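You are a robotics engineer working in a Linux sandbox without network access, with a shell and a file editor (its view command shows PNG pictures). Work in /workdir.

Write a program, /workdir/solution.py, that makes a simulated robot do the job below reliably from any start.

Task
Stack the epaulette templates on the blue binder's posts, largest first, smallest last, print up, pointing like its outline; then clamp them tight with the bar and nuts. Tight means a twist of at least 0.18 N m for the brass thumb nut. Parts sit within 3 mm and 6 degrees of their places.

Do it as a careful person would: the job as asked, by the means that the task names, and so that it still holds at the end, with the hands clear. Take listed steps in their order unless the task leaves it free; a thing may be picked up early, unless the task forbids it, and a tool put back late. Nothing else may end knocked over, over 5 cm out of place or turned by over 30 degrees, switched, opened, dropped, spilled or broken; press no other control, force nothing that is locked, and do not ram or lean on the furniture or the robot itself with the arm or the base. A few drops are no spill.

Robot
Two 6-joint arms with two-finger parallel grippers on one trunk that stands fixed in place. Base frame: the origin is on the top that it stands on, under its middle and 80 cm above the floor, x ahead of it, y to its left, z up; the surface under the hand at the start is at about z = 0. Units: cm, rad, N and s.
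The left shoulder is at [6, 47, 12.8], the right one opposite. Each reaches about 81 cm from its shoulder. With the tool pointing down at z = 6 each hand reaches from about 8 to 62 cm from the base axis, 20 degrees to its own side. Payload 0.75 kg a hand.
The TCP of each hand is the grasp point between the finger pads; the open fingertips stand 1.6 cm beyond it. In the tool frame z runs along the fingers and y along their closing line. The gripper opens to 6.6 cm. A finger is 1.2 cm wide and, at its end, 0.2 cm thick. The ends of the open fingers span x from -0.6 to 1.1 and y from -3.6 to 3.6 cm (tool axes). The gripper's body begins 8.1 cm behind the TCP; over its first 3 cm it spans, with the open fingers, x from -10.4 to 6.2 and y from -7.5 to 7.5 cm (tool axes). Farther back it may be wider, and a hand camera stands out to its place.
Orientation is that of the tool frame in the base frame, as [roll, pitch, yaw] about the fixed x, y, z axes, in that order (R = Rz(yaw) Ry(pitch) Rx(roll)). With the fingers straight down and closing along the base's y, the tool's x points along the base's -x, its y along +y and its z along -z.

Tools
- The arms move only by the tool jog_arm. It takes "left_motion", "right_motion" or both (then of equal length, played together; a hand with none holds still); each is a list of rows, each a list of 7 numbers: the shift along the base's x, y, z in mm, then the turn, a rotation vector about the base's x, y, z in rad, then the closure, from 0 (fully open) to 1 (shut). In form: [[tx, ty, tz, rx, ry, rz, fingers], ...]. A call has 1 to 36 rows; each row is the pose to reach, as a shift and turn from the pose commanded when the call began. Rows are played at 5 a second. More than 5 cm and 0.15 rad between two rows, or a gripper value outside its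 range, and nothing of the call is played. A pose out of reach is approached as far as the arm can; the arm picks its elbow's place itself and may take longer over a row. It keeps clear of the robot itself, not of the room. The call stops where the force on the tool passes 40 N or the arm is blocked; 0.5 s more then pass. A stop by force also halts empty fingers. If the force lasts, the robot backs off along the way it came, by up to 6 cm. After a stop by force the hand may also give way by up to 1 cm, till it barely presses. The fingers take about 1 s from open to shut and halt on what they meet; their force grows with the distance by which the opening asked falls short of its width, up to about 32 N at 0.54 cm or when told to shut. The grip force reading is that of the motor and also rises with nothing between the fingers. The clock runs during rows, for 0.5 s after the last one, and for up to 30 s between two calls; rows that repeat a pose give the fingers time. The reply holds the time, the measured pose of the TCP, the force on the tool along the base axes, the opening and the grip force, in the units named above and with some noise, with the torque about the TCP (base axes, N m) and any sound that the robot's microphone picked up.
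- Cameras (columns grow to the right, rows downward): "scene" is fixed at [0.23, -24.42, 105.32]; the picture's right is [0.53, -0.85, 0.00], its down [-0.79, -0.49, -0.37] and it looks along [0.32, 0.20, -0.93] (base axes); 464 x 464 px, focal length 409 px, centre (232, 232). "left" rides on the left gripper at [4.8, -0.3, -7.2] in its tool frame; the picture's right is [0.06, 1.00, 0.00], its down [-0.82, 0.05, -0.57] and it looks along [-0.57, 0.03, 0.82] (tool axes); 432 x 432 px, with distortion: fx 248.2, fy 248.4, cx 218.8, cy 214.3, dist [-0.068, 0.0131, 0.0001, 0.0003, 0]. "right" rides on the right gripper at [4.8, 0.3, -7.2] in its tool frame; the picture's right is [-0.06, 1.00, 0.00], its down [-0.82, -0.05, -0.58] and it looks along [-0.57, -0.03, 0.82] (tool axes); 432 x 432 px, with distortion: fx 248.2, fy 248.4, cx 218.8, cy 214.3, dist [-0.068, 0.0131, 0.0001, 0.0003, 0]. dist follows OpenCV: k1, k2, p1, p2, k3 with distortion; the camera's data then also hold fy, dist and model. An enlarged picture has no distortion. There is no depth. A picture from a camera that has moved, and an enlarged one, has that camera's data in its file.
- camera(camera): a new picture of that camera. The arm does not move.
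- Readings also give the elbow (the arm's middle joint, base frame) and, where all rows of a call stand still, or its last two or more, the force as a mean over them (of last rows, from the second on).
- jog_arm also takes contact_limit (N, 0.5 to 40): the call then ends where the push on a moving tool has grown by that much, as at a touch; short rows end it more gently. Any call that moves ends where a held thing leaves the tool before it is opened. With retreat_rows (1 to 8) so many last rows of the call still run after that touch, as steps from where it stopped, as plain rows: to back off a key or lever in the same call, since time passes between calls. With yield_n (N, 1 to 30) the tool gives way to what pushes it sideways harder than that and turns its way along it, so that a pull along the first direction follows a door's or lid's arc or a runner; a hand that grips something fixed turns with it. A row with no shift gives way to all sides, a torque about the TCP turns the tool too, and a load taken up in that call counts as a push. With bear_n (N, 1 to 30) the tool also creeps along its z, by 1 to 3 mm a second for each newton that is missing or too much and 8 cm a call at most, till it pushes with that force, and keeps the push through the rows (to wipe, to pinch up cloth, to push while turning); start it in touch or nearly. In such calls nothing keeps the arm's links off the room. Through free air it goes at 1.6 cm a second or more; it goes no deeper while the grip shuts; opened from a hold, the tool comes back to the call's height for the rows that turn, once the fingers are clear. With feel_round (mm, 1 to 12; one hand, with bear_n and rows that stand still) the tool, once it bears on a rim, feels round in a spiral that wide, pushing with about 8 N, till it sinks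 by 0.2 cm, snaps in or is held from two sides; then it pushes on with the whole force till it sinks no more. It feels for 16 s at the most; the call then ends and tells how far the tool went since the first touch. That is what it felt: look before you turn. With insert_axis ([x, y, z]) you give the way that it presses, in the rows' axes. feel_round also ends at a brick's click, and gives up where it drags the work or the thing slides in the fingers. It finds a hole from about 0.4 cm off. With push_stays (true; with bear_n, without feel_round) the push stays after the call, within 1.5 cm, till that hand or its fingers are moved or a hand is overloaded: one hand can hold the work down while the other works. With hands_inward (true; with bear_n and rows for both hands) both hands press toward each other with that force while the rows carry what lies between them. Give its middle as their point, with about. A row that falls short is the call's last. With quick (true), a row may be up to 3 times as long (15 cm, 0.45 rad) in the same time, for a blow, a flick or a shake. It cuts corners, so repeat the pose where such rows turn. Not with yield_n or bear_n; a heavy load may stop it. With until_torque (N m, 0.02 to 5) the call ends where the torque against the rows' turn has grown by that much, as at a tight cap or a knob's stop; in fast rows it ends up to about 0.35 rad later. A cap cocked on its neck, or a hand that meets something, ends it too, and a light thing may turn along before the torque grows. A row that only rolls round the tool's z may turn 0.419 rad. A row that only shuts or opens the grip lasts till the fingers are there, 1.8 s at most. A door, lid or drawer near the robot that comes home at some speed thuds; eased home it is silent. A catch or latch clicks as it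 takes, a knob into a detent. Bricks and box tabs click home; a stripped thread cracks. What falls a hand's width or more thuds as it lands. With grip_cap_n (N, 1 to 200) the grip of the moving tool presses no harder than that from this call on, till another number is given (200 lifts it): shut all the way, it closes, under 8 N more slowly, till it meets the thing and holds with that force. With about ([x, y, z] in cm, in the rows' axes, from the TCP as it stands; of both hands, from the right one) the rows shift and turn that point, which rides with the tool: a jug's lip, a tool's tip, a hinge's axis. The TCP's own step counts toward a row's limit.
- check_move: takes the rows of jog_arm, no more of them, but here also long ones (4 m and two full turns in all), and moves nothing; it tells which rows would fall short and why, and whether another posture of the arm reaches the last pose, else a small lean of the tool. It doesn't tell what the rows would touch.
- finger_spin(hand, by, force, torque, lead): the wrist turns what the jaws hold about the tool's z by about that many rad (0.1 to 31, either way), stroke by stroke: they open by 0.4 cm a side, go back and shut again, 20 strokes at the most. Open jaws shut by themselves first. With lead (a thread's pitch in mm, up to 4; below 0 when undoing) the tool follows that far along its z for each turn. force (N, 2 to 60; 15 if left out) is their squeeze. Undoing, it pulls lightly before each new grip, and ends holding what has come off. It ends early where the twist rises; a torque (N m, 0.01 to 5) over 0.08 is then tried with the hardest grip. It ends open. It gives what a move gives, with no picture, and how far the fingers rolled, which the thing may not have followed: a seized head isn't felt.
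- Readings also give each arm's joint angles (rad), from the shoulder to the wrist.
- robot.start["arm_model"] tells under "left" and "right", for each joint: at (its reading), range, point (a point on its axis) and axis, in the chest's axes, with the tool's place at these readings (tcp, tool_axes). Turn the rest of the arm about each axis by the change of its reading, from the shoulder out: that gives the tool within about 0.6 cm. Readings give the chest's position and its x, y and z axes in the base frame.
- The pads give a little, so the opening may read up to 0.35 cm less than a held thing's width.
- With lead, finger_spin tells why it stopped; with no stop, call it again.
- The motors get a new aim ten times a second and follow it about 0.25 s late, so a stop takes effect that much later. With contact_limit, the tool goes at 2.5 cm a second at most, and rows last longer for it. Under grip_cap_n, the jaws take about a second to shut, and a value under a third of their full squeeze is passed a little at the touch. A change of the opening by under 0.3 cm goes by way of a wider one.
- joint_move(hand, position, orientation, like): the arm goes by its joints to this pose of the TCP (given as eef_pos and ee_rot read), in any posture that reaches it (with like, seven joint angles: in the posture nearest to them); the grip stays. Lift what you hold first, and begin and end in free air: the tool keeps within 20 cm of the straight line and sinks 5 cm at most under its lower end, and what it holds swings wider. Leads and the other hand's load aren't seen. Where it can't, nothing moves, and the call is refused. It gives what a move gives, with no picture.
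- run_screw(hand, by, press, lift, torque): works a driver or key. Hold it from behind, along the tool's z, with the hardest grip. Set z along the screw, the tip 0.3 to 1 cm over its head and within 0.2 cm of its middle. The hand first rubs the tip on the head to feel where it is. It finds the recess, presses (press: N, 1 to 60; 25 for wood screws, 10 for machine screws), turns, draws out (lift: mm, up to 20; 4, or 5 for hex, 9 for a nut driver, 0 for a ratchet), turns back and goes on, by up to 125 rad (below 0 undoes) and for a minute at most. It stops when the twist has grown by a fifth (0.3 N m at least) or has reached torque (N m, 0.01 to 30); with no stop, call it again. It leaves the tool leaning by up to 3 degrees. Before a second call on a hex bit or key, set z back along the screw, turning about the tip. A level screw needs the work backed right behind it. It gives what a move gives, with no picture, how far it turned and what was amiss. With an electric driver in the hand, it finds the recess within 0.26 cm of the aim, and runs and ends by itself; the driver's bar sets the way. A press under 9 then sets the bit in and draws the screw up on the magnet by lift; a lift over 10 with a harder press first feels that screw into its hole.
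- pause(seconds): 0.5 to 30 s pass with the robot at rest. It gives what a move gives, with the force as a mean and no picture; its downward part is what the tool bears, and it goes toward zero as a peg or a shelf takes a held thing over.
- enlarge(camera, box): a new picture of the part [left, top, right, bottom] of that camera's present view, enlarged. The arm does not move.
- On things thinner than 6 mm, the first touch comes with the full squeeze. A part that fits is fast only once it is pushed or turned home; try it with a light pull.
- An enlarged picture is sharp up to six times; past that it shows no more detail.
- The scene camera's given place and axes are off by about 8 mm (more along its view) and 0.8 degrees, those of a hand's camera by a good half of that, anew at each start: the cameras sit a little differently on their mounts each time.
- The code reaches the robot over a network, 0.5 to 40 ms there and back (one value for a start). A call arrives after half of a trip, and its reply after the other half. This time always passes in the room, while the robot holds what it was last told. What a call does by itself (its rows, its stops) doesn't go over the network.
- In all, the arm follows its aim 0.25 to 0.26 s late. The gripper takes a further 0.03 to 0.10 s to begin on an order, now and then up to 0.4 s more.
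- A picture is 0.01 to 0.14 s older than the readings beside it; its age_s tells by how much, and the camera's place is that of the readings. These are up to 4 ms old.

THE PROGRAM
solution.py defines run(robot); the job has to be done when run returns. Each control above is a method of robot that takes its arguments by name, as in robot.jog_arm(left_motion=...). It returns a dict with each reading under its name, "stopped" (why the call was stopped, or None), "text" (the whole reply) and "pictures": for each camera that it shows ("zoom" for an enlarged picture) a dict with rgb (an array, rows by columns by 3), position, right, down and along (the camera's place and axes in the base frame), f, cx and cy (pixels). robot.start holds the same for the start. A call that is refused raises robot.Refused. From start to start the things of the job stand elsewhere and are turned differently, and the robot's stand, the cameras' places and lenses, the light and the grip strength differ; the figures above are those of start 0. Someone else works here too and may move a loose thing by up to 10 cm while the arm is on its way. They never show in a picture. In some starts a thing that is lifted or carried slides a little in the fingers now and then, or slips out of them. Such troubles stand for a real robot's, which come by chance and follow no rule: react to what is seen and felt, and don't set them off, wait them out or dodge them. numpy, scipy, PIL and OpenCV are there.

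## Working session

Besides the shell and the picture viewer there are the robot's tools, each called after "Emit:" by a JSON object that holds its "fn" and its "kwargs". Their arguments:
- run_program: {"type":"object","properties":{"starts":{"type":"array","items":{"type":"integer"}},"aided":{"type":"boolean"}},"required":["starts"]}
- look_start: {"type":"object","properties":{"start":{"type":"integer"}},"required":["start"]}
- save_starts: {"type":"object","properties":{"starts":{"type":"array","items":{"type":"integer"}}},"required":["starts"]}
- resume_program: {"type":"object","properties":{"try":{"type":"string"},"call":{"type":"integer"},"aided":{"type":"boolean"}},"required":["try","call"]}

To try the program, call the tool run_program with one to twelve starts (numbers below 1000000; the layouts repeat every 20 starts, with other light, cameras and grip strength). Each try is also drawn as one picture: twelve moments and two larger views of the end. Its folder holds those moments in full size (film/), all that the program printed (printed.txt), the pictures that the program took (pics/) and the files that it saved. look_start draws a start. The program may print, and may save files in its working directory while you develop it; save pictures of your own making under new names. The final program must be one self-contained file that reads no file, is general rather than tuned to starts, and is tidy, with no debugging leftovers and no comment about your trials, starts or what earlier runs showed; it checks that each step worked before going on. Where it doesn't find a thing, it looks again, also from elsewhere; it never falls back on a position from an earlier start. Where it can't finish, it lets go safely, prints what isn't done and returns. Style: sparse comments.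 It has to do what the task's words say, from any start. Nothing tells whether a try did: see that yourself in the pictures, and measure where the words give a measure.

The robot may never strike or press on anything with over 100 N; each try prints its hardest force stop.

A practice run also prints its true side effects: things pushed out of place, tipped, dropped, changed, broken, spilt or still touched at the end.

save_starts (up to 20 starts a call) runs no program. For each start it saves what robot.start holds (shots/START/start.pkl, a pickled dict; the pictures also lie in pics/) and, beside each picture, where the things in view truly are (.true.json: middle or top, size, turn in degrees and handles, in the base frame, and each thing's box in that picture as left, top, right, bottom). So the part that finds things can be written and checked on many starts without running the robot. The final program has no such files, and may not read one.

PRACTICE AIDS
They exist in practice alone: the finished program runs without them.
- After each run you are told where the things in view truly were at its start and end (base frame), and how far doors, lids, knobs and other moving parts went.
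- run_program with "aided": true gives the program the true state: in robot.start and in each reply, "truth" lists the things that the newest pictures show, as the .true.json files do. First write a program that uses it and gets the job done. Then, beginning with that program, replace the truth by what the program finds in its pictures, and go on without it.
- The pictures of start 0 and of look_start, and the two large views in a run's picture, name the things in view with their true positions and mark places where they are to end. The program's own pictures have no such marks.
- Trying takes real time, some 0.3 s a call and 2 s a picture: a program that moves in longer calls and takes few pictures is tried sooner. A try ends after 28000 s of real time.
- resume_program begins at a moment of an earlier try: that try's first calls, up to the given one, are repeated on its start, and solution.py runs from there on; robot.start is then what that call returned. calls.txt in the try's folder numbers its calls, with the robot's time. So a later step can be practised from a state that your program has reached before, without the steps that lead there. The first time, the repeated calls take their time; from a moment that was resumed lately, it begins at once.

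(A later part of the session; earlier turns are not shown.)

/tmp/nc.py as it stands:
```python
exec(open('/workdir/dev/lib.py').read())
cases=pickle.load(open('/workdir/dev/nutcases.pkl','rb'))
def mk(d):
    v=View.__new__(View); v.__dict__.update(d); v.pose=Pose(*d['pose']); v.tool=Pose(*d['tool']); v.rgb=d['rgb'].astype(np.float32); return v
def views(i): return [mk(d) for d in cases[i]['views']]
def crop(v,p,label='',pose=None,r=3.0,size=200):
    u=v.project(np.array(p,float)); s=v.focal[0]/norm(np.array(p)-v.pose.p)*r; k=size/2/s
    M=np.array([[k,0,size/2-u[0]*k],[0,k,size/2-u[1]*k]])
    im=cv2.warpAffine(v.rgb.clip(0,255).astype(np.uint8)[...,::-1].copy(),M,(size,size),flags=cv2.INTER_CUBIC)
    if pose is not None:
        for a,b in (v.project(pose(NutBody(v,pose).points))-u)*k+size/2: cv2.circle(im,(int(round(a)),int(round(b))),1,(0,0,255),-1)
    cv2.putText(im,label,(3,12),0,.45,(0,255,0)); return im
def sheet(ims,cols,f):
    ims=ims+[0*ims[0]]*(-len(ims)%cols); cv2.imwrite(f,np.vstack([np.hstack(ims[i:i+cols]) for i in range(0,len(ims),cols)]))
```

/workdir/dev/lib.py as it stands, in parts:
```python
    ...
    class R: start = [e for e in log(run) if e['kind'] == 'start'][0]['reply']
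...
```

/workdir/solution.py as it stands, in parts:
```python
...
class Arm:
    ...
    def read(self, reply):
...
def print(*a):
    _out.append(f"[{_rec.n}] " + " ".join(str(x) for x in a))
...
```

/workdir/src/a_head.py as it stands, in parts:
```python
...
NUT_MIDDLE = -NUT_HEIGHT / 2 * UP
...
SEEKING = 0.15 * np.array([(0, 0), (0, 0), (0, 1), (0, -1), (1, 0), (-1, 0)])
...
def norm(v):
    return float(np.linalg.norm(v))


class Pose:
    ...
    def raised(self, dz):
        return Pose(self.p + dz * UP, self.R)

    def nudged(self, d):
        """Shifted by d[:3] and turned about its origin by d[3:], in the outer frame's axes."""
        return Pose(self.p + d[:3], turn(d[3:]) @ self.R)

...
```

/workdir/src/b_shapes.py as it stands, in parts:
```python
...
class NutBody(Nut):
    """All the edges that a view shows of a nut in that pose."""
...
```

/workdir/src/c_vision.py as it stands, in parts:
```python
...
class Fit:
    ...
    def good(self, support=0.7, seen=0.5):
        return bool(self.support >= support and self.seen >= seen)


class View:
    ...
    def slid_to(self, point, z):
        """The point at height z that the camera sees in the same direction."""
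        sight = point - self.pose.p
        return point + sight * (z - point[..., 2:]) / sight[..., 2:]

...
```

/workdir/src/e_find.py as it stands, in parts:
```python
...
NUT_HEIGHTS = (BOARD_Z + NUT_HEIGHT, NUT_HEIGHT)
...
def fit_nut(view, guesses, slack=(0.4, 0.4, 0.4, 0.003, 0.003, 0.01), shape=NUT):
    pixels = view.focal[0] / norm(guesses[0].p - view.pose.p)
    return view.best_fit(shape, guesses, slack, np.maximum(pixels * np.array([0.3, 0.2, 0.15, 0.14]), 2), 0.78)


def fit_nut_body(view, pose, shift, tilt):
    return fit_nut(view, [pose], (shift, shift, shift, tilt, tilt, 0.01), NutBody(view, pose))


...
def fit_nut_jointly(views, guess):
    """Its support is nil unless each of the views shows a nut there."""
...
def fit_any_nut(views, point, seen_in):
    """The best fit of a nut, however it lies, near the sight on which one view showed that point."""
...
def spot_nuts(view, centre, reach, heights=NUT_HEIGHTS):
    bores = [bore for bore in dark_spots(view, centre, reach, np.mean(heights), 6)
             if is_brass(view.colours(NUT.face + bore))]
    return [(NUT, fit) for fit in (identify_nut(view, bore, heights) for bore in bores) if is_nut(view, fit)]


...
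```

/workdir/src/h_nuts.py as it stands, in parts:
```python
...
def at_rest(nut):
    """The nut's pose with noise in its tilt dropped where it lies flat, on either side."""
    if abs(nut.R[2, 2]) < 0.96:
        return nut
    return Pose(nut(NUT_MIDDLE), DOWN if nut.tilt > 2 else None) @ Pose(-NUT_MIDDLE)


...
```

```bash
cd /workdir && cat dev/mock.py dev/tail.py dev/lib.py
```

```text
# offline stand-in for smoke tests: python3 dev/mock.py START [slip=NAME:call] 
import sys, pickle, json, time
from copy import deepcopy
exec(open('/workdir/dev/lib.py').read())
class Refused(Exception): pass
class Mock:
    Refused = Refused
    def __init__(s, n, events=None):
        s.start = pickle.load(open(f'/workdir/shots/{n}/start.pkl', 'rb'))
        s.arms = {k: Arm(s, k) for k in ('left', 'right')}
        s.cmd = {k: a.q.copy() for k, a in s.arms.items()}
        s.pics = deepcopy(s.start['pictures']); s.scene = View(s.pics['scene']).pose
        b = {0:(0,0)}
        th = truth(n); bar = [t for t in th if t['name'] == 'clamp bar'][0]['centre']
        bx, by = bar[0] + 7.5, bar[1]; s.board = (bx, by); Y = -np.pi / 2
        s.binder = level(bx + 3, by, PLATE_Z, Y)
        s.parts = {TEMPLATES[k]: level(bx + dx, by + dy, 2.1, Y) for k, (dx, dy) in enumerate([(0, 21.8), (-8, -21.8), (8, -21.8), (-8, 21.8), (8, 21.8), (0, -21.8)])}
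        s.parts[BAR] = level(bx - 7.5, by, 2.5, Y)
        nuts = [t['centre'] for t in th if 'nut' in t['name']] + [[bx + 15, by + 5, .7], [bx - 3, by - 9, 1.6]]
        for i in (0, 1): s.parts[f'nut{i}'] = level(nuts[i][0], nuts[i][1], nuts[i][2] + .7)
        s.held = {}; s.t = 0; s.n = 0; s.events = events or {}; s.stack = []; s.carried = 0; s.twist = {}; s.aim = {}
    def reply(s, stopped=None, text=''):
        r = dict(t=s.t, stopped=stopped, text=text, pictures={})
        for k, a in s.arms.items():
            T = a.chain(a.q)[0]; q = np.zeros(7); q[JOINTS] = a.q
            r.update({k + '_eef_pos': T.p, k + '_ee_rot': Rotation.from_matrix(T.R).as_euler('xyz'), k + '_joint angles': q, k + '_width': a.width,
                      k + '_force': np.zeros(3), k + '_mean force': np.zeros(3), k + '_torque': np.array([0, 0, s.twist.get(s.held[k][0], 0) if k in s.held else 0]), k + '_finger_force': 32.0 * (k in s.held)})
        return r
    def size(s, o): return (2.76, 1.4) if isinstance(o, str) else (o.width, o.thickness)
    def drop(s, k):
        o, _ = s.held.pop(k); P = s.parts[o]; l = s.binder.inv()(P.p)
        if isinstance(o, str) and min(norm(l[:2] - (x, 0)) for x in (-3, 3)) < .2: s.parts[o] = level(*P.p[:2], min(P.p[2], POST_Z + .57))
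        elif not isinstance(o, str) and norm(l[:2]) < .2:
            s.stack.append(o); s.parts[o] = s.binder.raised(sum(x.thickness for x in s.stack))
        elif isinstance(o, str) and P.tilt > .8:
            m = P(NUT_MIDDLE); a = P.R[:, 2]; Q = level(*m[:2], 0, np.arctan2(a[1], a[0])) @ Pose(R=turn((0, np.pi if P.tilt > 1.95 else np.pi / 2, 0))) @ Pose(-NUT_MIDDLE)
            s.parts[o] = Q.raised((.9 if abs(m[0] - s.board[0]) < 11.8 and abs(m[1] - s.board[1]) < 30.5 else 0) - nut_underside(Q))
        else: s.parts[o] = level(*P.p[:2], s.size(o)[1] + (.9 if abs(P.p[0] - s.board[0]) < 11.8 and abs(P.p[1] - s.board[1]) < 30.5 else 0), P.yaw)
        print('      mock: dropped', getattr(o, 'name', o), s.parts[o].p, round(np.degrees(P.tilt)), '->', round(np.degrees(s.parts[o].tilt)))
    def fingers(s, k, w):
        a = s.arms[k]; T = a.chain(a.q)[0]
        if k in s.held and w > s.size(s.held[k][0])[0]: s.drop(k)
        if k not in s.held:
            for o, P in s.parts.items():
                l = T.inv()(P((0, 0, -.47)) + .47 * UP if isinstance(o, str) else P.p)
                if abs(l[0] - .33) < (1 if isinstance(o, str) else 3) and abs(l[1]) < 1 and -.5 < l[2] < 1.8 and w < s.size(o)[0] <= a.width + .01:
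                    s.held[k] = (o, T.inv() @ P); s.carried += 1
                    if o in s.stack: s.stack.remove(o)
        a.width = s.size(s.held[k][0])[0] if k in s.held else w
    def jog_arm(s, left_motion=None, right_motion=None, **o):
        s.n += 1; s.cap = o.get('grip_cap_n', getattr(s, 'cap', 200))
        for k, rows in (('left', left_motion), ('right', right_motion)):
            if rows is None: continue
            a = s.arms[k]; O = s.aim.get(k) or a.chain(s.cmd[k])[0]; last = np.zeros(6)
            assert 1 <= len(rows) <= 36
            for r in rows:
                d = np.r_[np.array(r[:3]) / 10, r[3:6]]
                assert norm(d[:3] - last[:3]) <= 5 and norm(rotvec(turn(d[3:]) @ turn(last[3:]).T)) <= (.419 if norm(d[:3]) == 0 and norm(np.cross(d[3:], O.R[:, 2])) < 2e-2 else .15) and 0 <= r[6] <= 1, (d, last); last = d
                q = a.solve(O.nudged(d), s.cmd[k], a.chain); assert q is not None
                assert np.all(q > a.range[:, 0]) and np.all(q < a.range[:, 1]), q
                s.aim[k] = O.nudged(d); s.cmd[k] = q; before = a.q[5]; a.q = np.clip(a.q, q - PLAY, q + PLAY); s.t += .2
                if k in s.held and isinstance(s.held[k][0], str):
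                    nut = s.held[k][0]; P = s.parts[nut]; l = s.binder.inv()(P.p)
                    if min(norm(l[:2] - (x, 0)) for x in (-3, 3)) < .2 and P.p[2] < 7.6 and abs(before - a.q[5]) > .01:
                        z = P.p[2] - (before - a.q[5]) * .125 / 6.283; s.twist[nut] = min(s.twist.get(nut, 0) * (z <= 6.7) + max(6.7 - z, 0) / .125 * 6.283 * 0.8, .4)
                        s.parts[nut] = level(*s.binder((np.sign(l[0]) * 3, 0, 0))[:2], max(z, 6.7)); s.held[k] = (nut, a.chain(a.q)[0].inv() @ s.parts[nut])
                        if s.twist[nut] > o.get('until_torque', 9) + .0: s.cmd[k] = a.q.copy(); s.aim[k] = None; return s.reply('stopped: torque')
                if k in s.held: s.parts[s.held[k][0]] = a.chain(a.q)[0] @ s.held[k][1]
                s.fingers(k, 6.6 * (1 - r[6]))
                ev = s.events.get(s.carried)
                if ev and k in s.held and ev(s, k):
                    del s.events[s.carried]; a.width = 0; s.cmd[k] = a.q.copy(); s.aim[k] = None
                    return s.reply('stopped in row 1: the held thing left the tool; the commanded pose is now the measured one')
        s.t += .5
        return s.reply()
    def joint_move(s, hand, position, orientation, like):
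        a = s.arms[hand]; s.cmd[hand] = a.solve(Pose(position, Rotation.from_euler('xyz', orientation).as_matrix()), np.array(like)[JOINTS], a.chain); s.aim[hand] = None
        a.q = np.clip(a.q, s.cmd[hand] - PLAY, s.cmd[hand] + PLAY); return s.reply()
    def check_move(s, **k): return dict(text='every row is in reach')
    def pause(s, seconds): return s.reply()
    def finger_spin(s, hand, by, force=15, torque=None, lead=0):
        a = s.arms[hand]; s.fingers(hand, 0); text = 'rolled'
        if hand in s.held:
            o = s.held[hand][0]; P = s.parts[o]; dz = min(by / 2 / np.pi * lead / 10, P.p[2] - 6.7)
            s.cmd[hand] = a.solve(a.chain(s.cmd[hand])[0].raised(-dz), s.cmd[hand], a.chain); a.q = a.solve(a.chain(a.q)[0].raised(-dz), a.q, a.chain)
            s.held.pop(hand); s.parts[o] = P.raised(-dz); text = MOCK_SPIN(by, P.p[2] - dz < 6.701, torque)
        a.width = 3.6
        return s.reply(text=text)
    def render(s, pic, pose, k=None):
        pic = dict(pic, position=pose.p, right=pose.R[:, 0], down=pose.R[:, 1], along=pose.R[:, 2]); v = View(pic, pose)
        n = pic['rgb'].shape[0]; im = np.full((2 * n, 2 * n, 3), (50, 35, 32), np.uint8)
        def uv(P, close=True):
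            P = np.asarray(P, float); Q = np.roll(P, -1, 0); P = np.concatenate([np.linspace(a, b, 12 if len(P) < 10 else 1, endpoint=False) for a, b in zip(P, Q)])
            return np.round((v.project(P) * 2 + .5) * 16).astype(np.int32)
        def poly(P, c): cv2.fillPoly(im, [uv(P)], c, cv2.LINE_8, 4)
        z0 = lambda c, z=0: np.c_[c, np.full(len(c), z)]
        poly(level(*s.board, .9)(z0(rectangle(11.8, 30.5))), (140, 105, 70)); poly(s.binder(z0(PLATE.corners)), (70, 100, 160))
        cv2.polylines(im, [uv(s.binder(z0(OUTLINE.corners)))], True, (230, 230, 230), max(1, int(.22 * 2 * v.focal[0] / norm(pose.p - s.binder.p))), cv2.LINE_8, 4)
        for o, P in sorted(s.parts.items(), key=lambda x: x[1].p[2]):
            if isinstance(o, str):
                eye = P.inv()(pose.p); ring = lambda r, z: P(circle_edges(0, r, 32, z)[0])
                def body(r, z0_, z1, c): cv2.fillConvexPoly(im, cv2.convexHull(np.r_[uv(ring(r, z0_)), uv(ring(r, z1))]), c, cv2.LINE_8, 4)
                if eye[2] > -DISC_HEIGHT:
                    body(HUB_RADIUS, -DISC_HEIGHT, -1.4, (170, 130, 50)); body(NUT_RADIUS, 0, -DISC_HEIGHT, (100, 75, 25))
                    if eye[2] > 0: poly(ring(NUT_RADIUS, 0), (215, 170, 70)); poly(ring(NUT_BORE, 0), (35, 25, 15))
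                else:
                    body(NUT_RADIUS, 0, -DISC_HEIGHT, (100, 75, 25)); poly(ring(NUT_RADIUS, -DISC_HEIGHT), (215, 170, 70)); body(HUB_RADIUS, -DISC_HEIGHT, -1.4, (150, 110, 40))
                    if eye[2] < -1.4: poly(ring(HUB_RADIUS, -1.4), (215, 170, 70)); poly(ring(NUT_BORE, -1.4), (35, 25, 15))
            else:
                poly(P(z0(o.corners)), (200, 205, 215) if o is BAR else (245, 220, 130))
                if o is not BAR and P.R[2, 2] > 0: [poly(P(z0(rectangle(*c[2:] * .4 + .1) + (c[:2] - .5) * (2.4, 1.2))), (50, 50, 60)) for c in np.random.RandomState(TEMPLATES.index(o)).rand(5, 4)]; cv2.polylines(im, [uv(P(z0(o.mark.corners)))], True, (120, 100, 60), 2, cv2.LINE_8, 4)
                for x in (-3, 3): poly(P(circle_edges(x, .45, 20)[0]), (50, 35, 25))
        if k:
            a = s.arms[k]
            for side in (-1, 1):
                c = finger_contour(a.width, side); poly(a.chain(a.q)[0](np.r_[[c[1] + 2.2 * (c[0] - c[1])], c[1:4], [c[3] + 3 * (c[4] - c[3])], [(0, 9 * side, -4)]]), (15, 15, 15))
        pic['rgb'] = np.clip(cv2.GaussianBlur(cv2.resize(im, (n, n), interpolation=cv2.INTER_AREA), (0, 0), .6) + np.random.normal(0, 2, (n, n, 3)), 0, 255).astype(np.uint8)
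        s.last = pic['rgb']; return pic
    def camera(s, camera):
        if camera == 'scene': return dict(pictures={camera: s.render(s.pics['scene'], s.scene)})
        a = s.arms[camera]; return dict(pictures={camera: s.render(s.pics[camera], a.chain(a.q)[0] @ a.given_mount, camera)})
    def enlarge(s, camera, box):
        p = dict(s.pics[camera]); n = p['rgb'].shape[0]; g = n / max(box[2] - box[0], box[3] - box[1])
        p.update(f=p['f'] * g, fy=None, dist=None, cx=(p['cx'] - box[0]) * g, cy=(p['cy'] - box[1]) * g)
        a = s.arms.get(camera)
        return dict(pictures={'zoom': s.render(p, a.chain(a.q)[0] @ a.given_mount if a else s.scene, camera if a else None)})
MOCK_SPIN = lambda by, tight, torque: 'tight' if tight else 'rolled'
def slip(height, d=(0, 0, 0), tilt=0):
    def ev(m, k):
        o = m.held[k][0]
        if m.parts[o].p[2] > height:
            m.parts[o] = m.parts[o].nudged(np.array([d[0], d[1], 0, 0, 0, d[2]])) @ Pose(R=turn((0, tilt, 0))); m.drop(k); return True
    return ev
if __name__ == '__main__':
    if len(sys.argv) > 3: exec(open(sys.argv[3]).read())
    m = Mock(int(sys.argv[1]), eval(sys.argv[2]) if len(sys.argv) > 2 else None); t = time.time()
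    if len(sys.argv) > 3: [m.parts.pop(o) for o in TEMPLATES + [BAR]]
    try: run(m)
    finally: cv2.imwrite('/tmp/mock.png', m.last[..., ::-1])
    print('done', m.t, time.time() - t, [o.name for o in m.stack], [m.parts[f'nut{i}'].p for i in (0, 1)])


# ---- development only
import pickle as _pk, traceback as _tb, builtins as _bi
np.set_printoptions(precision=2, suppress=True, linewidth=170)
_log = []
def mm(d): return (d * np.repeat([10, 57.3], 3)).round(1)
class _Rec:
    def __init__(s, r): s._r = r; s.start = r.start; s.Refused = r.Refused; s.n = 0
    def __getattr__(s, name):
        f = getattr(s._r, name)
        def g(**k):
            r = f(**k); s.n += 1
            _log.append(dict(kind='call', n=s.n, name=name, args=k, reply={a: b for a, b in r.items() if a != 'truth' or r.get('pictures')}))
            return r
        return g
_rec = None
_out = []
def print(*a):
    _out.append(f"[{_rec.n}] " + " ".join(str(x) for x in a))
_look = Arm.look
def _look2(self):
    v = _look(self); _log.append(dict(kind='view', n=_rec.n, side=self.side, pose=(v.pose.p, v.pose.R), tool=(self.tool.p, self.tool.R), width=self.width)); return v
Arm.look = _look2
_run = run
def run(robot):
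    global _rec
    _rec = _Rec(robot); _rec.now = robot.start
    if 'left' not in robot.start['pictures']:
        _rec.start = dict(robot.start, pictures={k: robot.camera(camera=k)['pictures'][k] for k in ('left', 'right', 'scene')})
    _log.append(dict(kind='start', reply=dict(_rec.start)))
    try:
        _run(_rec)
    except Exception:
        print(_tb.format_exc()); _bi.print('EXC', _tb.format_exc()[-300:])
    finally:
        _pk.dump(_log, open('log.pkl', 'wb')); open('out.txt', 'w').write("\n".join(_out) + "\n")
if 'OFFSET' not in globals():
    def OFFSET(): return np.zeros(6)
VERBOSE = False
import glob, pickle, json, sys, time
for _f in sorted(glob.glob('/workdir/src/*.py')):
    exec(compile(open(_f).read(), _f, 'exec'))
np.set_printoptions(precision=2, suppress=True, linewidth=170)
def OFFSET(): return np.zeros(6)
VERBOSE=False
def mm(d): return (d * np.repeat([10, 57.3], 3)).round(1)
def truth(s):
    return json.load(open(f'/workdir/shots/{s}/pics/000_scene.true.json'))['things']
_logs = {}
def log(run):
    if run not in _logs: _logs[run] = pickle.load(open(f'/workdir/runs/{run}/log.pkl', 'rb'))
    return _logs[run]
def logged_view(run, n, hide=True):
    L = log(run); c = [e for e in L if e['kind'] == 'call' and e['n'] == n][0]; pic = list(c['reply']['pictures'].values())[0]
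    vs = [e for e in L if e['kind'] == 'view' and e['n'] == n]
    if not vs: return View(pic)
    v = View(pic, Pose(*vs[0]['pose'])); v.tool = Pose(*vs[0]['tool']); v.width = vs[0]['width']
    if hide: v.hide_fingers(v.tool, v.width)
    return v
def face(view, pose, hx=7.5, hy=3.2, s=60):
    x, y = np.meshgrid(np.arange(-hx, hx, 1 / s), np.arange(hy, -hy, -1 / s))
    uv = view.project(pose(np.dstack([x, y, 0 * x]))).astype(np.float32)
    return cv2.remap(view.rgb, uv[..., 0], uv[..., 1], cv2.INTER_CUBIC).clip(0, 255).astype(np.uint8)[..., ::-1].copy()
def joint_history(run, side):
    class R: start = [e for e in log(run) if e['kind'] == 'start'][0]['reply']
    a = Arm(R, side); cmd = a.chain(a.q)[0]; qc = a.q.copy(); out = []
    for e in log(run):
        if e['kind'] == 'call' and side + '_motion' in e['args']:
            rows = np.array(e['args'][side + '_motion']); q0 = a.q.copy(); qc0 = qc.copy(); Q = []
            for r in rows:
                qc = a.solve(cmd.nudged(np.r_[r[:3] / 10, r[3:6]]), qc, a.chain); Q.append(qc)
            cmd = cmd.nudged(np.r_[r[:3] / 10, r[3:6]]); a.read(e['reply'])
            out.append(dict(n=e['n'], q0=q0, q=a.q.copy(), c0=qc0, c=qc.copy(), C=np.array(Q), J=a.chain(a.q)[1], f=a.force))
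            if e['reply']['stopped']: cmd = a.chain(a.q)[0]; qc = a.q.copy()
    return out
def scatter(x, y, title='', size=(260, 240), c=None):
    im = np.full((size[1], size[0], 3), 255, np.uint8); x = np.asarray(x, float); y = np.asarray(y, float)
    x0, x1, y0, y1 = x.min(), x.max() + 1e-9, y.min(), y.max() + 1e-9
    X = lambda v: int(8 + (v - x0) / (x1 - x0) * (size[0] - 16)); Y = lambda v: int(size[1] - 14 - (v - y0) / (y1 - y0) * (size[1] - 34))
    cv2.line(im, (X(0), 0), (X(0), size[1]), (200, 200, 200)); cv2.line(im, (0, Y(0)), (size[0], Y(0)), (200, 200, 200))
    for i, (a, b) in enumerate(zip(x, y)):
        t = 0 if c is None else (c[i] - min(c)) / (max(c) - min(c) + 1e-9); cv2.circle(im, (X(a), Y(b)), 2, (int(255 * (1 - t)), 0, int(255 * t)), -1)
    cv2.putText(im, f'{title} y {y0:.1f}..{y1:.1f}', (2, 12), 0, .42, (0, 0, 0)); cv2.putText(im, f'x {x0:.1f}..{x1:.1f}', (2, size[1] - 2), 0, .4, (0, 0, 0)); cv2.rectangle(im, (0, 0), size, (0, 0, 0)); return im
def overlay(view, items, zoom=2):
    im = cv2.resize(view.rgb.clip(0, 255).astype(np.uint8)[..., ::-1], None, fx=zoom, fy=zoom, interpolation=cv2.INTER_CUBIC)
    for (shape, pose), c in zip(items, [(0, 0, 255), (0, 200, 0), (255, 0, 0), (255, 0, 255)] * 9):
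        for u, v in (view.project(pose(shape.points)) + .5) * zoom - .5: cv2.circle(im, (int(round(u)), int(round(v))), 1, c, -1)
    return im
```

```bash
cd /workdir && python3 - <<'E'
exec(open('/tmp/nc.py').read())
print(Counter(c['kind'] for c in cases))
for i,c in enumerate(cases):
    if c['kind']!='two': print(i,c['run'][9:],c['kind'],c['sup'],c['true'] and (c['true']['tilt'],np.round(c['true']['centre'],1)),len(c['views']),np.round(c['point'],1), [k for k in c if k not in('run','kind','sup','true','views','point')])
E
grep -n "def sight_near" -A22 solution.py
```

```text
Counter({'two': 198, 'near': 71})
1 80 near 0.0 (90, array([25.2,  3.6,  2.3])) 2 [25.1  3.7  2.2] ['n', 'eye', 'est', 'tilt']
4 80 near 0.81 (90, array([25.2,  3.6,  2.3])) 2 [25.   3.6  2.3] ['n', 'eye', 'est', 'tilt']
13 81 near 0.91 (0, array([20.2, -8.3,  1.6])) 2 [20.4 -8.   1.9] ['n', 'eye', 'est', 'tilt']
14 81 near 1.0 (88, array([33.2, 14.3,  2.3])) 2 [32.7 14.2  1.8] ['n', 'eye', 'est', 'tilt']
15 81 near 0.92 (88, array([33.2, 14.3,  2.3])) 2 [32.7 14.2  1.8] ['n', 'eye', 'est', 'tilt']
17 81 near 0.83 (90, array([25.2, 14. ,  2.3])) 2 [25.3 14.4  2.2] ['n', 'eye', 'est', 'tilt']
31 84 near 0.84 (90, array([22.5, -3.9,  2.3])) 2 [22.4 -3.8  2.2] ['n', 'eye', 'est', 'tilt']
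33 84 near 0.85 (90, array([ 20.4, -10.2,   2.3])) 2 [ 20.2 -10.1   2.1] ['n', 'eye', 'est', 'tilt']
42 84 near 0.86 (90, array([ 27. , -10.1,   2.3])) 2 [ 26.8 -10.1   1.8] ['n', 'eye', 'est', 'tilt']
44 84 near 0.87 (90, array([ 31.1, -10. ,   2.3])) 2 [31.  -9.8  1.5] ['n', 'eye', 'est', 'tilt']
45 85 near 0.93 (180, array([20.5,  7.4,  1.6])) 2 [21.2  7.5  0.7] ['n', 'eye', 'est', 'tilt']
46 85 near 0.92 (180, array([20.5,  7.4,  1.6])) 2 [21.2  7.5  0.7] ['n', 'eye', 'est', 'tilt']
48 85 near 0.69 (90, array([25.9,  8.2,  2.3])) 2 [26.6  8.5  1.7] ['n', 'eye', 'est', 'tilt']
50 85 near 0.85 (90, array([22.4, 17.1,  2.3])) 2 [22.9 17.3  2.3] ['n', 'eye', 'est', 'tilt']
52 85 near 0.79 (90, array([24.7, 17.5,  2.3])) 2 [25.2 17.7  2.2] ['n', 'eye', 'est', 'tilt']
57 85 near 0.83 (90, array([22. ,  7.8,  2.3])) 2 [22.6  7.9  2.2] ['n', 'eye', 'est', 'tilt']
59 85 near 0.0 (90, array([22.4,  9.3,  2.3])) 2 [21.2  9.4  2.5] ['n', 'eye', 'est', 'tilt']
66 87 near 0.0 None 2 [25.4 18.   1.6] ['n', 'eye', 'est', 'tilt']
68 87 near 0.82 (90, array([14.7,  2.5,  1.4])) 2 [14.6  2.6  1.4] ['n', 'eye', 'est', 'tilt']
75 87 near 0.79 (90, array([27.3, 24.6,  2.3])) 2 [27.1 24.8  2.1] ['n', 'eye', 'est', 'tilt']
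77 87 near 0.84 (90, array([25.1, 17.6,  2.3])) 2 [24.9 17.7  2.2] ['n', 'eye', 'est', 'tilt']
84 89 near 0.77 (90, array([36.7, -2.3,  2.3])) 2 [37.1 -1.8  1.8] ['n', 'eye', 'est', 'tilt']
87 89 near 0.72 (90, array([26.1, 26.5,  2.3])) 2 [26.3 26.7  2.4] ['n', 'eye', 'est', 'tilt']
95 89 near 0.82 (90, array([16.8, -2.1,  2.3])) 2 [17.3 -2.   2.3] ['n', 'eye', 'est', 'tilt']
97 89 near 0.0 (90, array([17.8, -0.2,  2.3])) 2 [18.4 -0.1  2.3] ['n', 'eye', 'est', 'tilt']
99 89 near 0.77 (90, array([17.8, -0.2,  2.3])) 2 [18.5  0.   2.1] ['n', 'eye', 'est', 'tilt']
104 89 near 0.77 (90, array([17.8, -0.2,  2.3])) 2 [18.4 -0.1  2.3] ['n', 'eye', 'est', 'tilt']
111 92 near 0.0 None 2 [21.  -8.9  1.6] ['n', 'eye', 'est', 'tilt']
113 92 near 0.73 (90, array([44.6, -0.5,  1.4])) 2 [44.6  0.   1.3] ['n', 'eye', 'est', 'tilt']
115 92 near 0.81 (90, array([25. , 10.7,  2.3])) 2 [24.8 11.   2.4] ['n', 'eye', 'est', 'tilt']
117 92 near 0.66 (90, array([ 20. , -16.1,   2.3])) 2 [ 20.  -15.9   2. ] ['n', 'eye', 'est', 'tilt']
118 92 near 0.79 (91, array([ 20. , -16.1,   2.3])) 2 [ 20.  -15.9   2. ] ['n', 'eye', 'est', 'tilt']
119 92 near 0.75 (90, array([ 20. , -16.1,   2.3])) 2 [ 20.  -15.9   2. ] ['n', 'eye', 'est', 'tilt']
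121 92 near 0.8 (90, array([25. ,  5.6,  2.3])) 2 [24.8  6.   2.1] ['n', 'eye', 'est', 'tilt']
122 94 near 0.96 (0, array([26.1,  3. ,  1.6])) 2 [26.6  3.   1.6] ['n', 'eye', 'est', 'tilt']
124 94 near 0.8 (90, array([17.6, -0.2,  1.4])) 2 [18.  -0.2  1.5] ['n', 'eye', 'est', 'tilt']
126 94 near 0.76 (90, array([48.3, -1.7,  1.4])) 2 [48.5 -1.6  1.5] ['n', 'eye', 'est', 'tilt']
128 94 near 0.76 (90, array([38.2, 26.7,  2.3])) 2 [38.5 26.9  2.2] ['n', 'eye', 'est', 'tilt']
130 94 near 0.82 (90, array([22.5, 22.2,  2.3])) 2 [22.8 22.5  1.9] ['n', 'eye', 'est', 'tilt']
138 94 near 0.82 (90, array([24.9, 25.8,  2.3])) 2 [25.1 26.2  1.8] ['n', 'eye', 'est', 'tilt']
149 96 near 0.78 (90, array([20.3, 15.3,  2.3])) 2 [21.2 14.3  3. ] ['n', 'eye', 'est', 'tilt']
156 96 near 0.0 None 2 [ 60.9 -42.9   1.1] ['n', 'eye', 'est', 'tilt']
163 98 near 0.88 (44, array([25.2,  6.9,  2. ])) 2 [25.  7.  2.] ['n', 'eye', 'est', 'tilt']
168 98 near 0.91 (44, array([44. , 16.4,  1.1])) 2 [43.9 16.1  1.3] ['n', 'eye', 'est', 'tilt']
171 98 near 0.59 (90, array([28.9, 17.7,  2.3])) 2 [28.8 17.8  2. ] ['n', 'eye', 'est', 'tilt']
172 98 near 0.92 (14, array([44.6, 16.3,  0.9])) 2 [45.2 16.3  1.6] ['n', 'eye', 'est', 'tilt']
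173 98 near 0.91 (14, array([44.6, 16.3,  0.9])) 2 [45.2 16.3  1.6] ['n', 'eye', 'est', 'tilt']
179 98 near 0.76 (90, array([28.9, 17.7,  2.3])) 2 [28.7 17.8  2. ] ['n', 'eye', 'est', 'tilt']
181 98 near 0.62 (90, array([21.8, 23.8,  2.3])) 2 [21.6 24.   2. ] ['n', 'eye', 'est', 'tilt']
182 98 near 0.58 (90, array([21.8, 23.8,  2.3])) 2 [21.6 24.   2. ] ['n', 'eye', 'est', 'tilt']
184 98 near 0.53 (90, array([21.8, 23.8,  2.3])) 2 [21.6 24.   2. ] ['n', 'eye', 'est', 'tilt']
192 98 near 0.81 (90, array([21.8, 23.8,  2.3])) 2 [22.  23.8  2.7] ['n', 'eye', 'est', 'tilt']
194 98 near 0.88 (90, array([25.9, 23.9,  2.3])) 2 [25.9 24.   2.2] ['n', 'eye', 'est', 'tilt']
202 98 near 0.66 (90, array([32.1, 19.3,  2.3])) 2 [31.2 17.6  1.2] ['n', 'eye', 'est', 'tilt']
204 98 near 0.77 (90, array([32.1, 19.3,  2.3])) 2 [33.3 17.   4.3] ['n', 'eye', 'est', 'tilt']
207 98 near 0.65 (90, array([32.1, 19.3,  2.3])) 2 [32.1 17.1  2.8] ['n', 'eye', 'est', 'tilt']
208 98 near 0.72 (90, array([32.1, 19.3,  2.3])) 2 [32.1 17.1  2.8] ['n', 'eye', 'est', 'tilt']
209 98 near 0.0 (90, array([32.1, 19.3,  2.3])) 2 [32.1 17.1  2.8] ['n', 'eye', 'est', 'tilt']
216 98 near 0.66 (90, array([32.1, 19.3,  2.3])) 2 [32.3 17.1  2. ] ['n', 'eye', 'est', 'tilt']
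222 98 near 0.67 (90, array([32.1, 19.3,  2.3])) 2 [32.7 17.1  2.3] ['n', 'eye', 'est', 'tilt']
223 98 near 0.71 (90, array([32.1, 19.3,  2.3])) 2 [32.7 17.1  2.3] ['n', 'eye', 'est', 'tilt']
224 98 near 0.56 (90, array([32.1, 19.3,  2.3])) 2 [32.7 17.1  2.3] ['n', 'eye', 'est', 'tilt']
231 98 near 0.6 (90, array([32.1, 19.3,  2.3])) 2 [31.3 17.5  1.4] ['n', 'eye', 'est', 'tilt']
239 98 near 0.68 (90, array([32.1, 19.3,  2.3])) 2 [33.1 17.6  2.2] ['n', 'eye', 'est', 'tilt']
247 98 near 0.0 (90, array([32.1, 19.3,  2.3])) 2 [33.  17.   1.9] ['n', 'eye', 'est', 'tilt']
254 99 near 1.0 (180, array([12.9, -1.9,  0.7])) 2 [12.8 -1.7  0.7] ['n', 'eye', 'est', 'tilt']
255 99 near 0.93 (180, array([12.9, -1.9,  0.7])) 2 [12.8 -1.7  0.7] ['n', 'eye', 'est', 'tilt']
257 99 near 0.73 (90, array([29.3, -3. ,  2.3])) 2 [29.2 -2.8  2.1] ['n', 'eye', 'est', 'tilt']
258 99 near 0.73 (90, array([29.3, -3. ,  2.3])) 2 [29.2 -2.8  2.1] ['n', 'eye', 'est', 'tilt']
259 99 near 0.86 (90, array([29.3, -3. ,  2.3])) 2 [29.2 -2.8  2.1] ['n', 'eye', 'est', 'tilt']
261 99 near 0.87 (90, array([27.9, 22. ,  2.3])) 2 [27.7 22.3  2.2] ['n', 'eye', 'est', 'tilt']
1673:    def sight_near(self, far, near, nut):
1674-        """The nut's pose from close by. Its face alone will do where it is plainly upright."""
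1675-        if not nut.tilt:
1676-            guesses = [nut.nudged(np.r_[3 * shift, 0, 0, 0, 0]) for shift in SEEKING]
1677-            guesses += [Pose(far.slid_to(nut.p, z)) for z in NUT_HEIGHTS]
1678-            fit = fit_nut(near, guesses, (0.3, 0.3, 0.023, 0.003, 0.003, 0.01))
1679-            print(f"  near {fit.support:.2f} {fit.seen:.2f}", mm(fit.pose.minus(nut)))  #DBG
1680-            if fit.good(0.75) and is_brass(near.colours(fit.pose(NUT.face))):
1681-                return Pose(fit.pose.p)
1682-        fit = fit_any_nut([far, near], nut(NUT_MIDDLE), far)
1683-        print(f"  far and near {fit.support:.2f}", fit.pose(NUT_MIDDLE) - nut(NUT_MIDDLE), fit.pose.R[:, 2], nut.R[:, 2])  #DBG
1684-        if not fit.good(0.6):
1685-            raise Trouble("the nut is not where it was")
1686-        return at_rest(fit.pose)
1687-
1688-    def pick(self, side):
1689-        """Grasps a loose nut. Gives the arm, the nut's pose in its hand, and whether it can go to the post so."""
1690-        bench = self.bench
1691-        far, nut = self.locate()
1692-        for _ in range(3):
1693-            arm, axes, direct = self.plan(far, nut, bench.post(side))
1694-            bench.take_turn(arm)
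1695-            arm.aim_width(NUT_OPENING)
```

```bash
cd /workdir && cat > /tmp/ev2.py <<'E'
exec(open('/tmp/nc.py').read())
idx=[i for i,c in enumerate(cases) if c['kind']=='near'][int(sys.argv[1])::2]
for i in idx:
    c=cases[i]; far,near=views(i)
    if cases[i-1]['kind']=='two':
        c0=cases[i-1]; V=views(i-1); eye=copy(V[0]); eye.pose=Pose(c0['eye']); f=fit_any_nut(V,c0['point'],eye)
        if not f.good(.55): print(i,'far none'); continue
        nut=at_rest(f.pose)
    else: continue
    T=np.array(c['true']['centre']) if c['true'] else c['point']
    def show(f): return f"{f.support:.2f} {f.seen:.2f} {np.degrees(f.pose.tilt):.0f} {(f.pose(NUT_MIDDLE)-T).round(1)}"
    t=time.time()
    a=fit_nut_body(near,nut,0.3,0.1)
    guesses=[nut.nudged(np.r_[3*s,0,0,0,0]) for s in SEEKING[1:]]+[nut.raised(dz) for dz in (-.5,.5)]
    b=fit_nut(near,guesses,(0.3,0.1),NutBody(near,nut))
    j=fit_nut_jointly([far,near],b.pose)
    print(i,c['run'][9:],c['true'] and c['true']['tilt'],'far',show(f),'| one',show(a),'| many',show(b),f'{np.degrees(np.arccos(b.pose.R[:,2]@nut.R[:,2])):.0f}','| joint',show(j),flush=True)
E
export OMP_NUM_THREADS=1; (python3 /tmp/ev2.py 0 > /tmp/ev0.txt 2>&1 & python3 /tmp/ev2.py 1 > /tmp/ev1.txt 2>&1; wait); cat /tmp/ev0.txt /tmp/ev1.txt | sort -n
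```

```text
1 80 90 far 0.77 1.00 92 [-0.1  0.1 -0.2] | one 0.88 1.00 93 [-0.4 -0.   0. ] | many 0.88 1.00 93 [-0.4 -0.   0. ] 1 | joint 0.67 1.00 90 [-0.2  0.1 -0.1]
4 80 90 far 0.80 1.00 90 [-0.2  0.1 -0.1] | one 0.70 1.00 87 [-0.3 -0.  -0.1] | many 0.74 1.00 86 [-0.3 -0.  -0.1] 4 | joint 0.79 1.00 88 [-0.3  0.   0.1]
13 81 0 far 0.91 1.00 4 [ 0.2  0.2 -0.2] | one 0.85 1.00 1 [ 0.2  0.3 -0.1] | many 0.84 1.00 1 [ 0.2  0.4 -0.1] 1 | joint 0.93 1.00 2 [ 0.2  0.3 -0.2]
17 81 90 far 0.74 1.00 89 [ 0.1  0.3 -0.1] | one 0.93 1.00 89 [0.  0.3 0. ] | many 0.92 1.00 89 [0.  0.3 0. ] 0 | joint 0.75 1.00 89 [ 0.1  0.3 -0. ]
31 84 90 far 0.76 1.00 89 [-0.2  0.1 -0.2] | one 0.85 1.00 88 [-0.2  0.1 -0.1] | many 0.85 1.00 88 [-0.2  0.1 -0.1] 1 | joint 0.79 1.00 89 [-0.2  0.1 -0.1]
33 84 90 far 0.84 1.00 89 [-0.2  0.1 -0.2] | one 0.83 1.00 90 [-0.2  0.  -0.4] | many 0.87 1.00 89 [-0.1  0.  -0.1] 2 | joint 0.84 1.00 89 [-0.2  0.1 -0.1]
42 84 90 far 0.80 1.00 87 [-0.1  0.1 -0.3] | one 0.82 1.00 88 [-0.1  0.1 -0.6] | many 0.82 1.00 89 [-0.1  0.1 -0.6] 1 | joint 0.84 1.00 89 [-0.1  0.1 -0.6]
44 84 90 far 0.72 1.00 90 [-0.   0.2 -0.9] | one 0.82 1.00 90 [-0.1  0.3 -0.8] | many 0.82 1.00 90 [-0.1  0.3 -0.8] 3 | joint 0.75 1.00 90 [-0.1  0.3 -0.7]
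48 85 90 far 0.78 1.00 92 [ 0.7  0.3 -0.2] | one 0.70 1.00 93 [0.5 0.  0. ] | many 0.75 1.00 93 [0.5 0.1 0. ] 1 | joint 0.67 1.00 93 [0.6 0.2 0. ]
50 85 90 far 0.80 1.00 88 [ 0.5  0.2 -0.1] | one 0.83 1.00 88 [ 0.5  0.1 -0. ] | many 0.83 1.00 88 [ 0.5  0.1 -0.1] 3 | joint 0.85 1.00 89 [ 0.5  0.1 -0.1]
52 85 90 far 0.78 1.00 89 [ 0.5  0.3 -0.1] | one 0.87 1.00 89 [0.3 0.2 0. ] | many 0.88 1.00 89 [0.3 0.2 0. ] 1 | joint 0.76 1.00 89 [0.4 0.2 0. ]
57 85 90 far 0.79 1.00 90 [ 0.6  0.1 -0.1] | one 0.90 1.00 90 [0.5 0.1 0.2] | many 0.92 1.00 90 [0.5 0.2 0.2] 0 | joint 0.86 1.00 88 [0.6 0.1 0.2]
59 85 90 far 0.79 1.00 90 [ 0.6  0.2 -0. ] | one 0.87 1.00 91 [ 0.5 -0.  -0.1] | many 0.89 1.00 91 [ 0.5 -0.  -0. ] 1 | joint 0.79 1.00 91 [ 0.6  0.1 -0.1]
66 87 None far 0.84 1.00 90 [-2.4 -8.6  0.7] | one 0.14 1.00 90 [-2.4 -8.6  0.6] | many 0.25 1.00 88 [-2.4 -9.1  0.8] 4 | joint 0.00 1.00 87 [-2.4 -9.1  0.8]
68 87 90 far 0.61 1.00 92 [0.3 0.3 0. ] | one 0.65 1.00 91 [ 0.3  0.3 -0.1] | many 0.68 1.00 89 [ 0.3  0.3 -0. ] 3 | joint 0.69 1.00 91 [ 0.3  0.3 -0.1]
75 87 90 far 0.73 1.00 89 [-0.1  0.1 -0.1] | one 0.85 1.00 91 [-0.2  0.2 -0.1] | many 0.86 1.00 91 [-0.2  0.2 -0.1] 2 | joint 0.80 1.00 89 [-0.2  0.2 -0.1]
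77 87 90 far 0.70 1.00 89 [-0.2  0.2 -0.1] | one 0.88 1.00 90 [-0.2  0.2 -0. ] | many 0.88 1.00 90 [-0.2  0.2 -0. ] 1 | joint 0.81 1.00 89 [-0.2  0.2 -0.1]
84 89 90 far 0.76 1.00 92 [ 0.4  0.4 -0.3] | one 0.82 1.00 94 [ 0.2  0.3 -0.1] | many 0.83 1.00 94 [ 0.2  0.3 -0.1] 4 | joint 0.78 1.00 92 [ 0.4  0.4 -0.2]
87 89 90 far 0.78 1.00 91 [0.2 0.2 0.1] | one 0.84 1.00 90 [0.2 0.4 0.1] | many 0.83 1.00 90 [0.2 0.4 0.1] 2 | joint 0.73 1.00 90 [0.3 0.3 0. ]
95 89 90 far 0.85 1.00 90 [ 0.6  0.1 -0.2] | one 0.90 1.00 93 [ 0.5  0.2 -0.1] | many 0.86 1.00 93 [ 0.5  0.2 -0.1] 2 | joint 0.79 1.00 91 [ 0.5  0.2 -0.1]
97 89 90 far 0.79 1.00 91 [ 0.6  0.2 -0.1] | one 0.96 1.00 93 [ 0.5  0.2 -0. ] | many 0.96 1.00 93 [ 0.5  0.2 -0. ] 2 | joint 0.81 1.00 90 [ 0.5  0.2 -0.1]
99 89 90 far 0.77 1.00 90 [ 0.6  0.2 -0.1] | one 0.83 1.00 89 [ 0.6  0.1 -0. ] | many 0.80 1.00 89 [0.6 0.2 0. ] 1 | joint 0.76 1.00 89 [0.6 0.1 0. ]
104 89 90 far 0.80 1.00 90 [ 0.6  0.1 -0. ] | one 0.96 1.00 92 [0.5 0.2 0.1] | many 0.96 1.00 92 [0.5 0.2 0.1] 2 | joint 0.83 1.00 89 [0.5 0.2 0.1]
111 far none
113 92 90 far 0.83 1.00 92 [ 0.   0.5 -0.1] | one 0.87 1.00 95 [-0.1  0.2  0.2] | many 0.87 1.00 95 [-0.   0.3  0.1] 3 | joint 0.81 1.00 94 [-0.1  0.5 -0. ]
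115 92 90 far 0.86 1.00 89 [-0.2  0.4  0.1] | one 0.83 1.00 89 [-0.3  0.3  0.1] | many 0.83 1.00 89 [-0.3  0.3  0. ] 1 | joint 0.81 1.00 88 [-0.2  0.4 -0. ]
117 92 90 far 0.86 1.00 88 [ 0.   0.2 -0.3] | one 0.78 1.00 89 [ 0.   0.2 -0.2] | many 0.81 1.00 89 [ 0.   0.2 -0.2] 1 | joint 0.76 1.00 89 [ 0.   0.2 -0.2]
121 92 90 far 0.86 1.00 89 [-0.2  0.4 -0.2] | one 0.82 1.00 90 [-0.3  0.3  0.1] | many 0.84 1.00 90 [-0.3  0.3  0.1] 0 | joint 0.84 1.00 89 [-0.3  0.3  0. ]
124 94 90 far 0.71 1.00 87 [ 0.5 -0.1 -0. ] | one 0.87 1.00 91 [ 0.6 -0.   0. ] | many 0.88 1.00 90 [ 0.6 -0.1  0. ] 3 | joint 0.80 1.00 90 [ 0.5 -0.1 -0.1]
126 94 90 far 0.68 1.00 92 [ 0.3  0.  -0.2] | one 0.29 1.00 93 [ 0.1  0.1 -0. ] | many 0.92 1.00 92 [0.5 0.3 0. ] 1 | joint 0.79 1.00 92 [0.4 0.3 0.2]
128 94 90 far 0.74 1.00 91 [ 0.3  0.1 -0.1] | one 0.81 1.00 89 [ 0.3  0.2 -0.3] | many 0.82 1.00 89 [ 0.3  0.2 -0.3] 2 | joint 0.76 1.00 90 [ 0.3  0.2 -0.3]
130 94 90 far 0.73 1.00 91 [ 0.4  0.3 -0. ] | one 0.76 1.00 89 [ 0.3  0.  -0.1] | many 0.76 1.00 89 [ 0.3  0.  -0.1] 2 | joint 0.79 1.00 90 [ 0.4  0.1 -0.2]
138 94 90 far 0.84 1.00 88 [ 0.2  0.1 -0.2] | one 0.83 1.00 89 [ 0.2  0.1 -0. ] | many 0.87 1.00 89 [ 0.2  0.1 -0.1] 1 | joint 0.83 1.00 90 [ 0.3  0.1 -0.1]
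149 96 90 far 0.70 1.00 91 [ 1.  -0.1 -0.1] | one 0.77 1.00 92 [ 0.9  0.  -0.2] | many 0.80 1.00 92 [ 0.9  0.  -0.2] 2 | joint 0.78 1.00 92 [ 1.   0.1 -0.3]
156 far none
163 98 44 far 0.89 1.00 43 [-0.2  0.1 -0. ] | one 0.95 1.00 46 [-0.2  0.1  0.1] | many 0.94 1.00 46 [-0.2  0.1  0. ] 5 | joint 0.87 1.00 46 [-0.3  0.1  0. ]
168 98 44 far 0.91 1.00 46 [-0.1 -0.3  0.1] | one 0.96 1.00 43 [-0.1 -0.2 -0.2] | many 0.96 1.00 43 [-0.1 -0.2 -0.2] 3 | joint 0.88 1.00 43 [-0.1 -0.2 -0.1]
171 98 90 far 0.83 1.00 88 [-0.2  0.  -0.2] | one 0.77 1.00 90 [-0.1  0.1 -0.2] | many 0.77 1.00 88 [-0.2  0.1 -0.4] 1 | joint 0.76 1.00 89 [-0.1  0.1 -0.4]
179 98 90 far 0.76 1.00 88 [-0.2  0.1 -0.2] | one 0.89 1.00 92 [-0.2  0.  -0.1] | many 0.90 1.00 90 [-0.2  0.  -0.1] 2 | joint 0.77 1.00 89 [-0.1  0.1 -0.2]
181 98 90 far 0.75 1.00 93 [-0.2  0.2 -0.2] | one 0.81 1.00 93 [-0.1  0.1 -0.2] | many 0.80 1.00 93 [-0.1  0.1 -0.1] 2 | joint 0.70 1.00 93 [-0.2  0.2 -0.2]
184 98 90 far 0.76 1.00 93 [-0.2  0.2 -0.2] | one 0.75 1.00 89 [-0.2  0.3 -0.5] | many 0.82 1.00 90 [-0.2  0.3 -0.6] 3 | joint 0.79 1.00 91 [-0.2  0.3 -0.6]
192 98 90 far 0.75 1.00 93 [-0.3  0.3 -0.8] | one 0.50 1.00 99 [-0.3  0.4 -1. ] | many 0.91 1.00 92 [-0.1  0.1 -0.2] 1 | joint 0.80 1.00 93 [-0.1  0.2 -0.2]
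194 98 90 far 0.76 1.00 88 [-0.   0.1 -0.2] | one 0.97 1.00 90 [-0.1  0.2 -0. ] | many 0.97 1.00 90 [-0.1  0.2 -0. ] 2 | joint 0.88 1.00 88 [-0.   0.1 -0.1]
202 98 90 far 0.71 1.00 90 [-0.1  0.  -0.2] | one 0.69 1.00 92 [-0.   0.  -0.2] | many 0.70 1.00 92 [-0.1  0.1 -0.1] 2 | joint 0.71 1.00 90 [-0.1  0.  -0.2]
204 98 90 far 0.63 1.00 90 [-0.  0.  0.] | one 0.86 1.00 89 [-0.   0.1 -0. ] | many 0.86 1.00 88 [-0.   0.1 -0.1] 2 | joint 0.78 1.00 91 [-0.  0. -0.]
207 98 90 far 0.61 1.00 88 [-0.1  0.1 -0. ] | one 0.80 1.00 91 [-0.   0.1 -0.1] | many 0.79 1.00 91 [-0.1  0.1 -0.1] 6 | joint 0.71 1.00 91 [-0.1  0.1 -0.1]
216 98 90 far 0.66 1.00 90 [-0.  0.  0.] | one 0.58 1.00 93 [0.  0.1 0.2] | many 0.63 1.00 91 [ 0.1  0.2 -0.6] 2 | joint 0.66 1.00 93 [ 0.   0.1 -0.6]
222 98 90 far 0.70 1.00 89 [-0.  0.  0.] | one 0.83 1.00 91 [-0.1  0.  -0.1] | many 0.81 1.00 91 [-0.1  0.  -0.1] 1 | joint 0.81 1.00 91 [-0.1  0.  -0.1]
231 98 90 far 0.71 1.00 90 [-0.1  0.  -0.1] | one 0.88 1.00 90 [-0.1 -0.   0. ] | many 0.92 1.00 91 [-0.1 -0.   0. ] 1 | joint 0.79 1.00 91 [-0.1 -0.   0. ]
239 98 90 far 0.58 1.00 88 [-0.1 -0.   0. ] | one 0.76 1.00 83 [-0.1 -0.   0. ] | many 0.83 1.00 84 [-0.2 -0.  -0.3] 5 | joint 0.71 1.00 87 [-0.1 -0.  -0.2]
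247 98 90 far 0.62 1.00 88 [-0.1  0.   0. ] | one 0.75 1.00 91 [-0.1  0.1 -0.1] | many 0.79 1.00 91 [-0.1  0.2 -0. ] 5 | joint 0.73 1.00 92 [-0.1  0.1 -0.1]
254 far none
257 99 90 far 0.81 1.00 91 [-0.2  0.3 -0.3] | one 0.87 1.00 89 [-0.2  0.2 -0.4] | many 0.87 1.00 88 [-0.2  0.2 -0.4] 2 | joint 0.82 1.00 90 [-0.2  0.2 -0.5]
261 99 90 far 0.80 1.00 90 [-0.2  0.3 -0.2] | one 0.78 1.00 91 [-0.2  0.3 -0. ] | many 0.84 1.00 92 [-0.1  0.3 -0.6] 1 | joint 0.83 1.00 90 [-0.1  0.3 -0.5]
```

```bash
cd /workdir && cat > /tmp/ev3.py <<'E'
exec(open('/tmp/nc.py').read())
for i in (14,45,254,122,172,13):
    c=cases[i]; far,near=views(i); print(i,c['run'],c['n'],c['est'],c['tilt'],c['point'],c['true'])
    fits=[f for _,f in spot_nuts(far,np.array(c['est']),11)]
    print('  far',[(round(f.support,2),f.pose.p,round(np.degrees(f.pose.tilt))) for f in fits])
    if not fits: continue
    nut=at_rest(min(fits,key=lambda f:norm(f.pose.p-c['est'])).pose)
    guesses = [nut.nudged(np.r_[3 * shift, 0, 0, 0, 0]) for shift in SEEKING]+[Pose(far.slid_to(nut.p, z)) for z in NUT_HEIGHTS]
    fit = fit_nut(near, guesses, (0.3, 0.3, 0.023, 0.003, 0.003, 0.01)); print('  level near',fit.support,fit.pose.p)
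    f=fit_any_nut([far,near],nut(NUT_MIDDLE),far); print('  any',f.support,f.pose(NUT_MIDDLE),np.degrees(f.pose.tilt))
E
python3 /tmp/ev3.py
```

```text
14 025_start81 (328, 332) [32.74 14.18  1.82] -1 [32.74 14.18  1.82] {'name': 'brass thumb nut', 'centre': [33.2, 14.3, 2.3], 'size': [2.8, 2.8, 1.4], 'yaw': -60.0, 'tilt': 88, 'foot_top_z': [0.3, 4.3]}
  far [(1.0, array([28.99,  6.18,  1.41]), 0), (0.81, array([32.74, 14.17,  2.52]), 49)]
  level near 0.3333333333333333 [32.8  14.28  2.3 ]
  any 0.0 [32.22 14.11  1.36] 0.0
45 025_start85 (407, 411) [21.16  7.49  0.7 ] -1 [21.16  7.49  0.7 ] {'name': 'brass thumb nut', 'centre': [20.5, 7.4, 1.6], 'size': [2.8, 2.8, 1.4], 'yaw': -43.0, 'tilt': 180, 'foot_top_z': [0.9, 2.3]}
  far [(0.91, array([21.11,  7.49,  2.3 ]), 0)]
  level near 0.46875 [21.07  7.45  2.3 ]
  any 0.9305919003115265 [21.09  7.48  1.68] 178.96627325045847
254 025_start99 (373, 377) [12.78 -1.73  0.7 ] -1 [12.78 -1.73  0.7 ] {'name': 'brass thumb nut', 'centre': [12.9, -1.9, 0.7], 'size': [2.8, 2.8, 1.4], 'yaw': -68.0, 'tilt': 180, 'foot_top_z': [0.0, 1.4]}
  far [(0.75, array([12.78, -1.73,  1.4 ]), 0)]
  level near 0.640625 [12.76 -1.78  1.39]
  any 1.0 [12.79 -1.76  0.61] 179.02024632964864
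122 025_start94 (306, 310) [26.65  3.04  1.6 ] -1 [26.65  3.04  1.6 ] {'name': 'brass thumb nut', 'centre': [26.1, 3.0, 1.6], 'size': [2.8, 2.8, 1.4], 'yaw': -33.0, 'tilt': 0, 'foot_top_z': [0.9, 2.3]}
  far [(0.92, array([26.65,  3.04,  2.3 ]), 0)]
  level near 1.0 [26.58  3.02  2.27]
  any 0.9277777777777778 [26.61  3.03  1.5 ] 1.0690798438885984
172 025_start98 (417, 421) [45.15 16.26  1.6 ] -1 [45.15 16.26  1.6 ] {'name': 'brass thumb nut', 'centre': [44.6, 16.3, 0.9], 'size': [2.8, 2.8, 1.4], 'yaw': 123.0, 'tilt': 14, 'foot_top_z': [-0.2, 2.0]}
  far [(0.8, array([45.15, 16.26,  2.3 ]), 0)]
  level near 0.71875 [44.93 16.23  2.3 ]
  any 0.9030769230769231 [44.33 16.    0.91] 29.789735871043995
13 025_start81 (265, 272) [20.38 -8.    1.92] -1 [20.38 -8.    1.92] {'name': 'brass thumb nut', 'centre': [20.2, -8.3, 1.6], 'size': [2.8, 2.8, 1.4], 'yaw': -89.0, 'tilt': 0, 'foot_top_z': [0.9, 2.3]}
  far []
```

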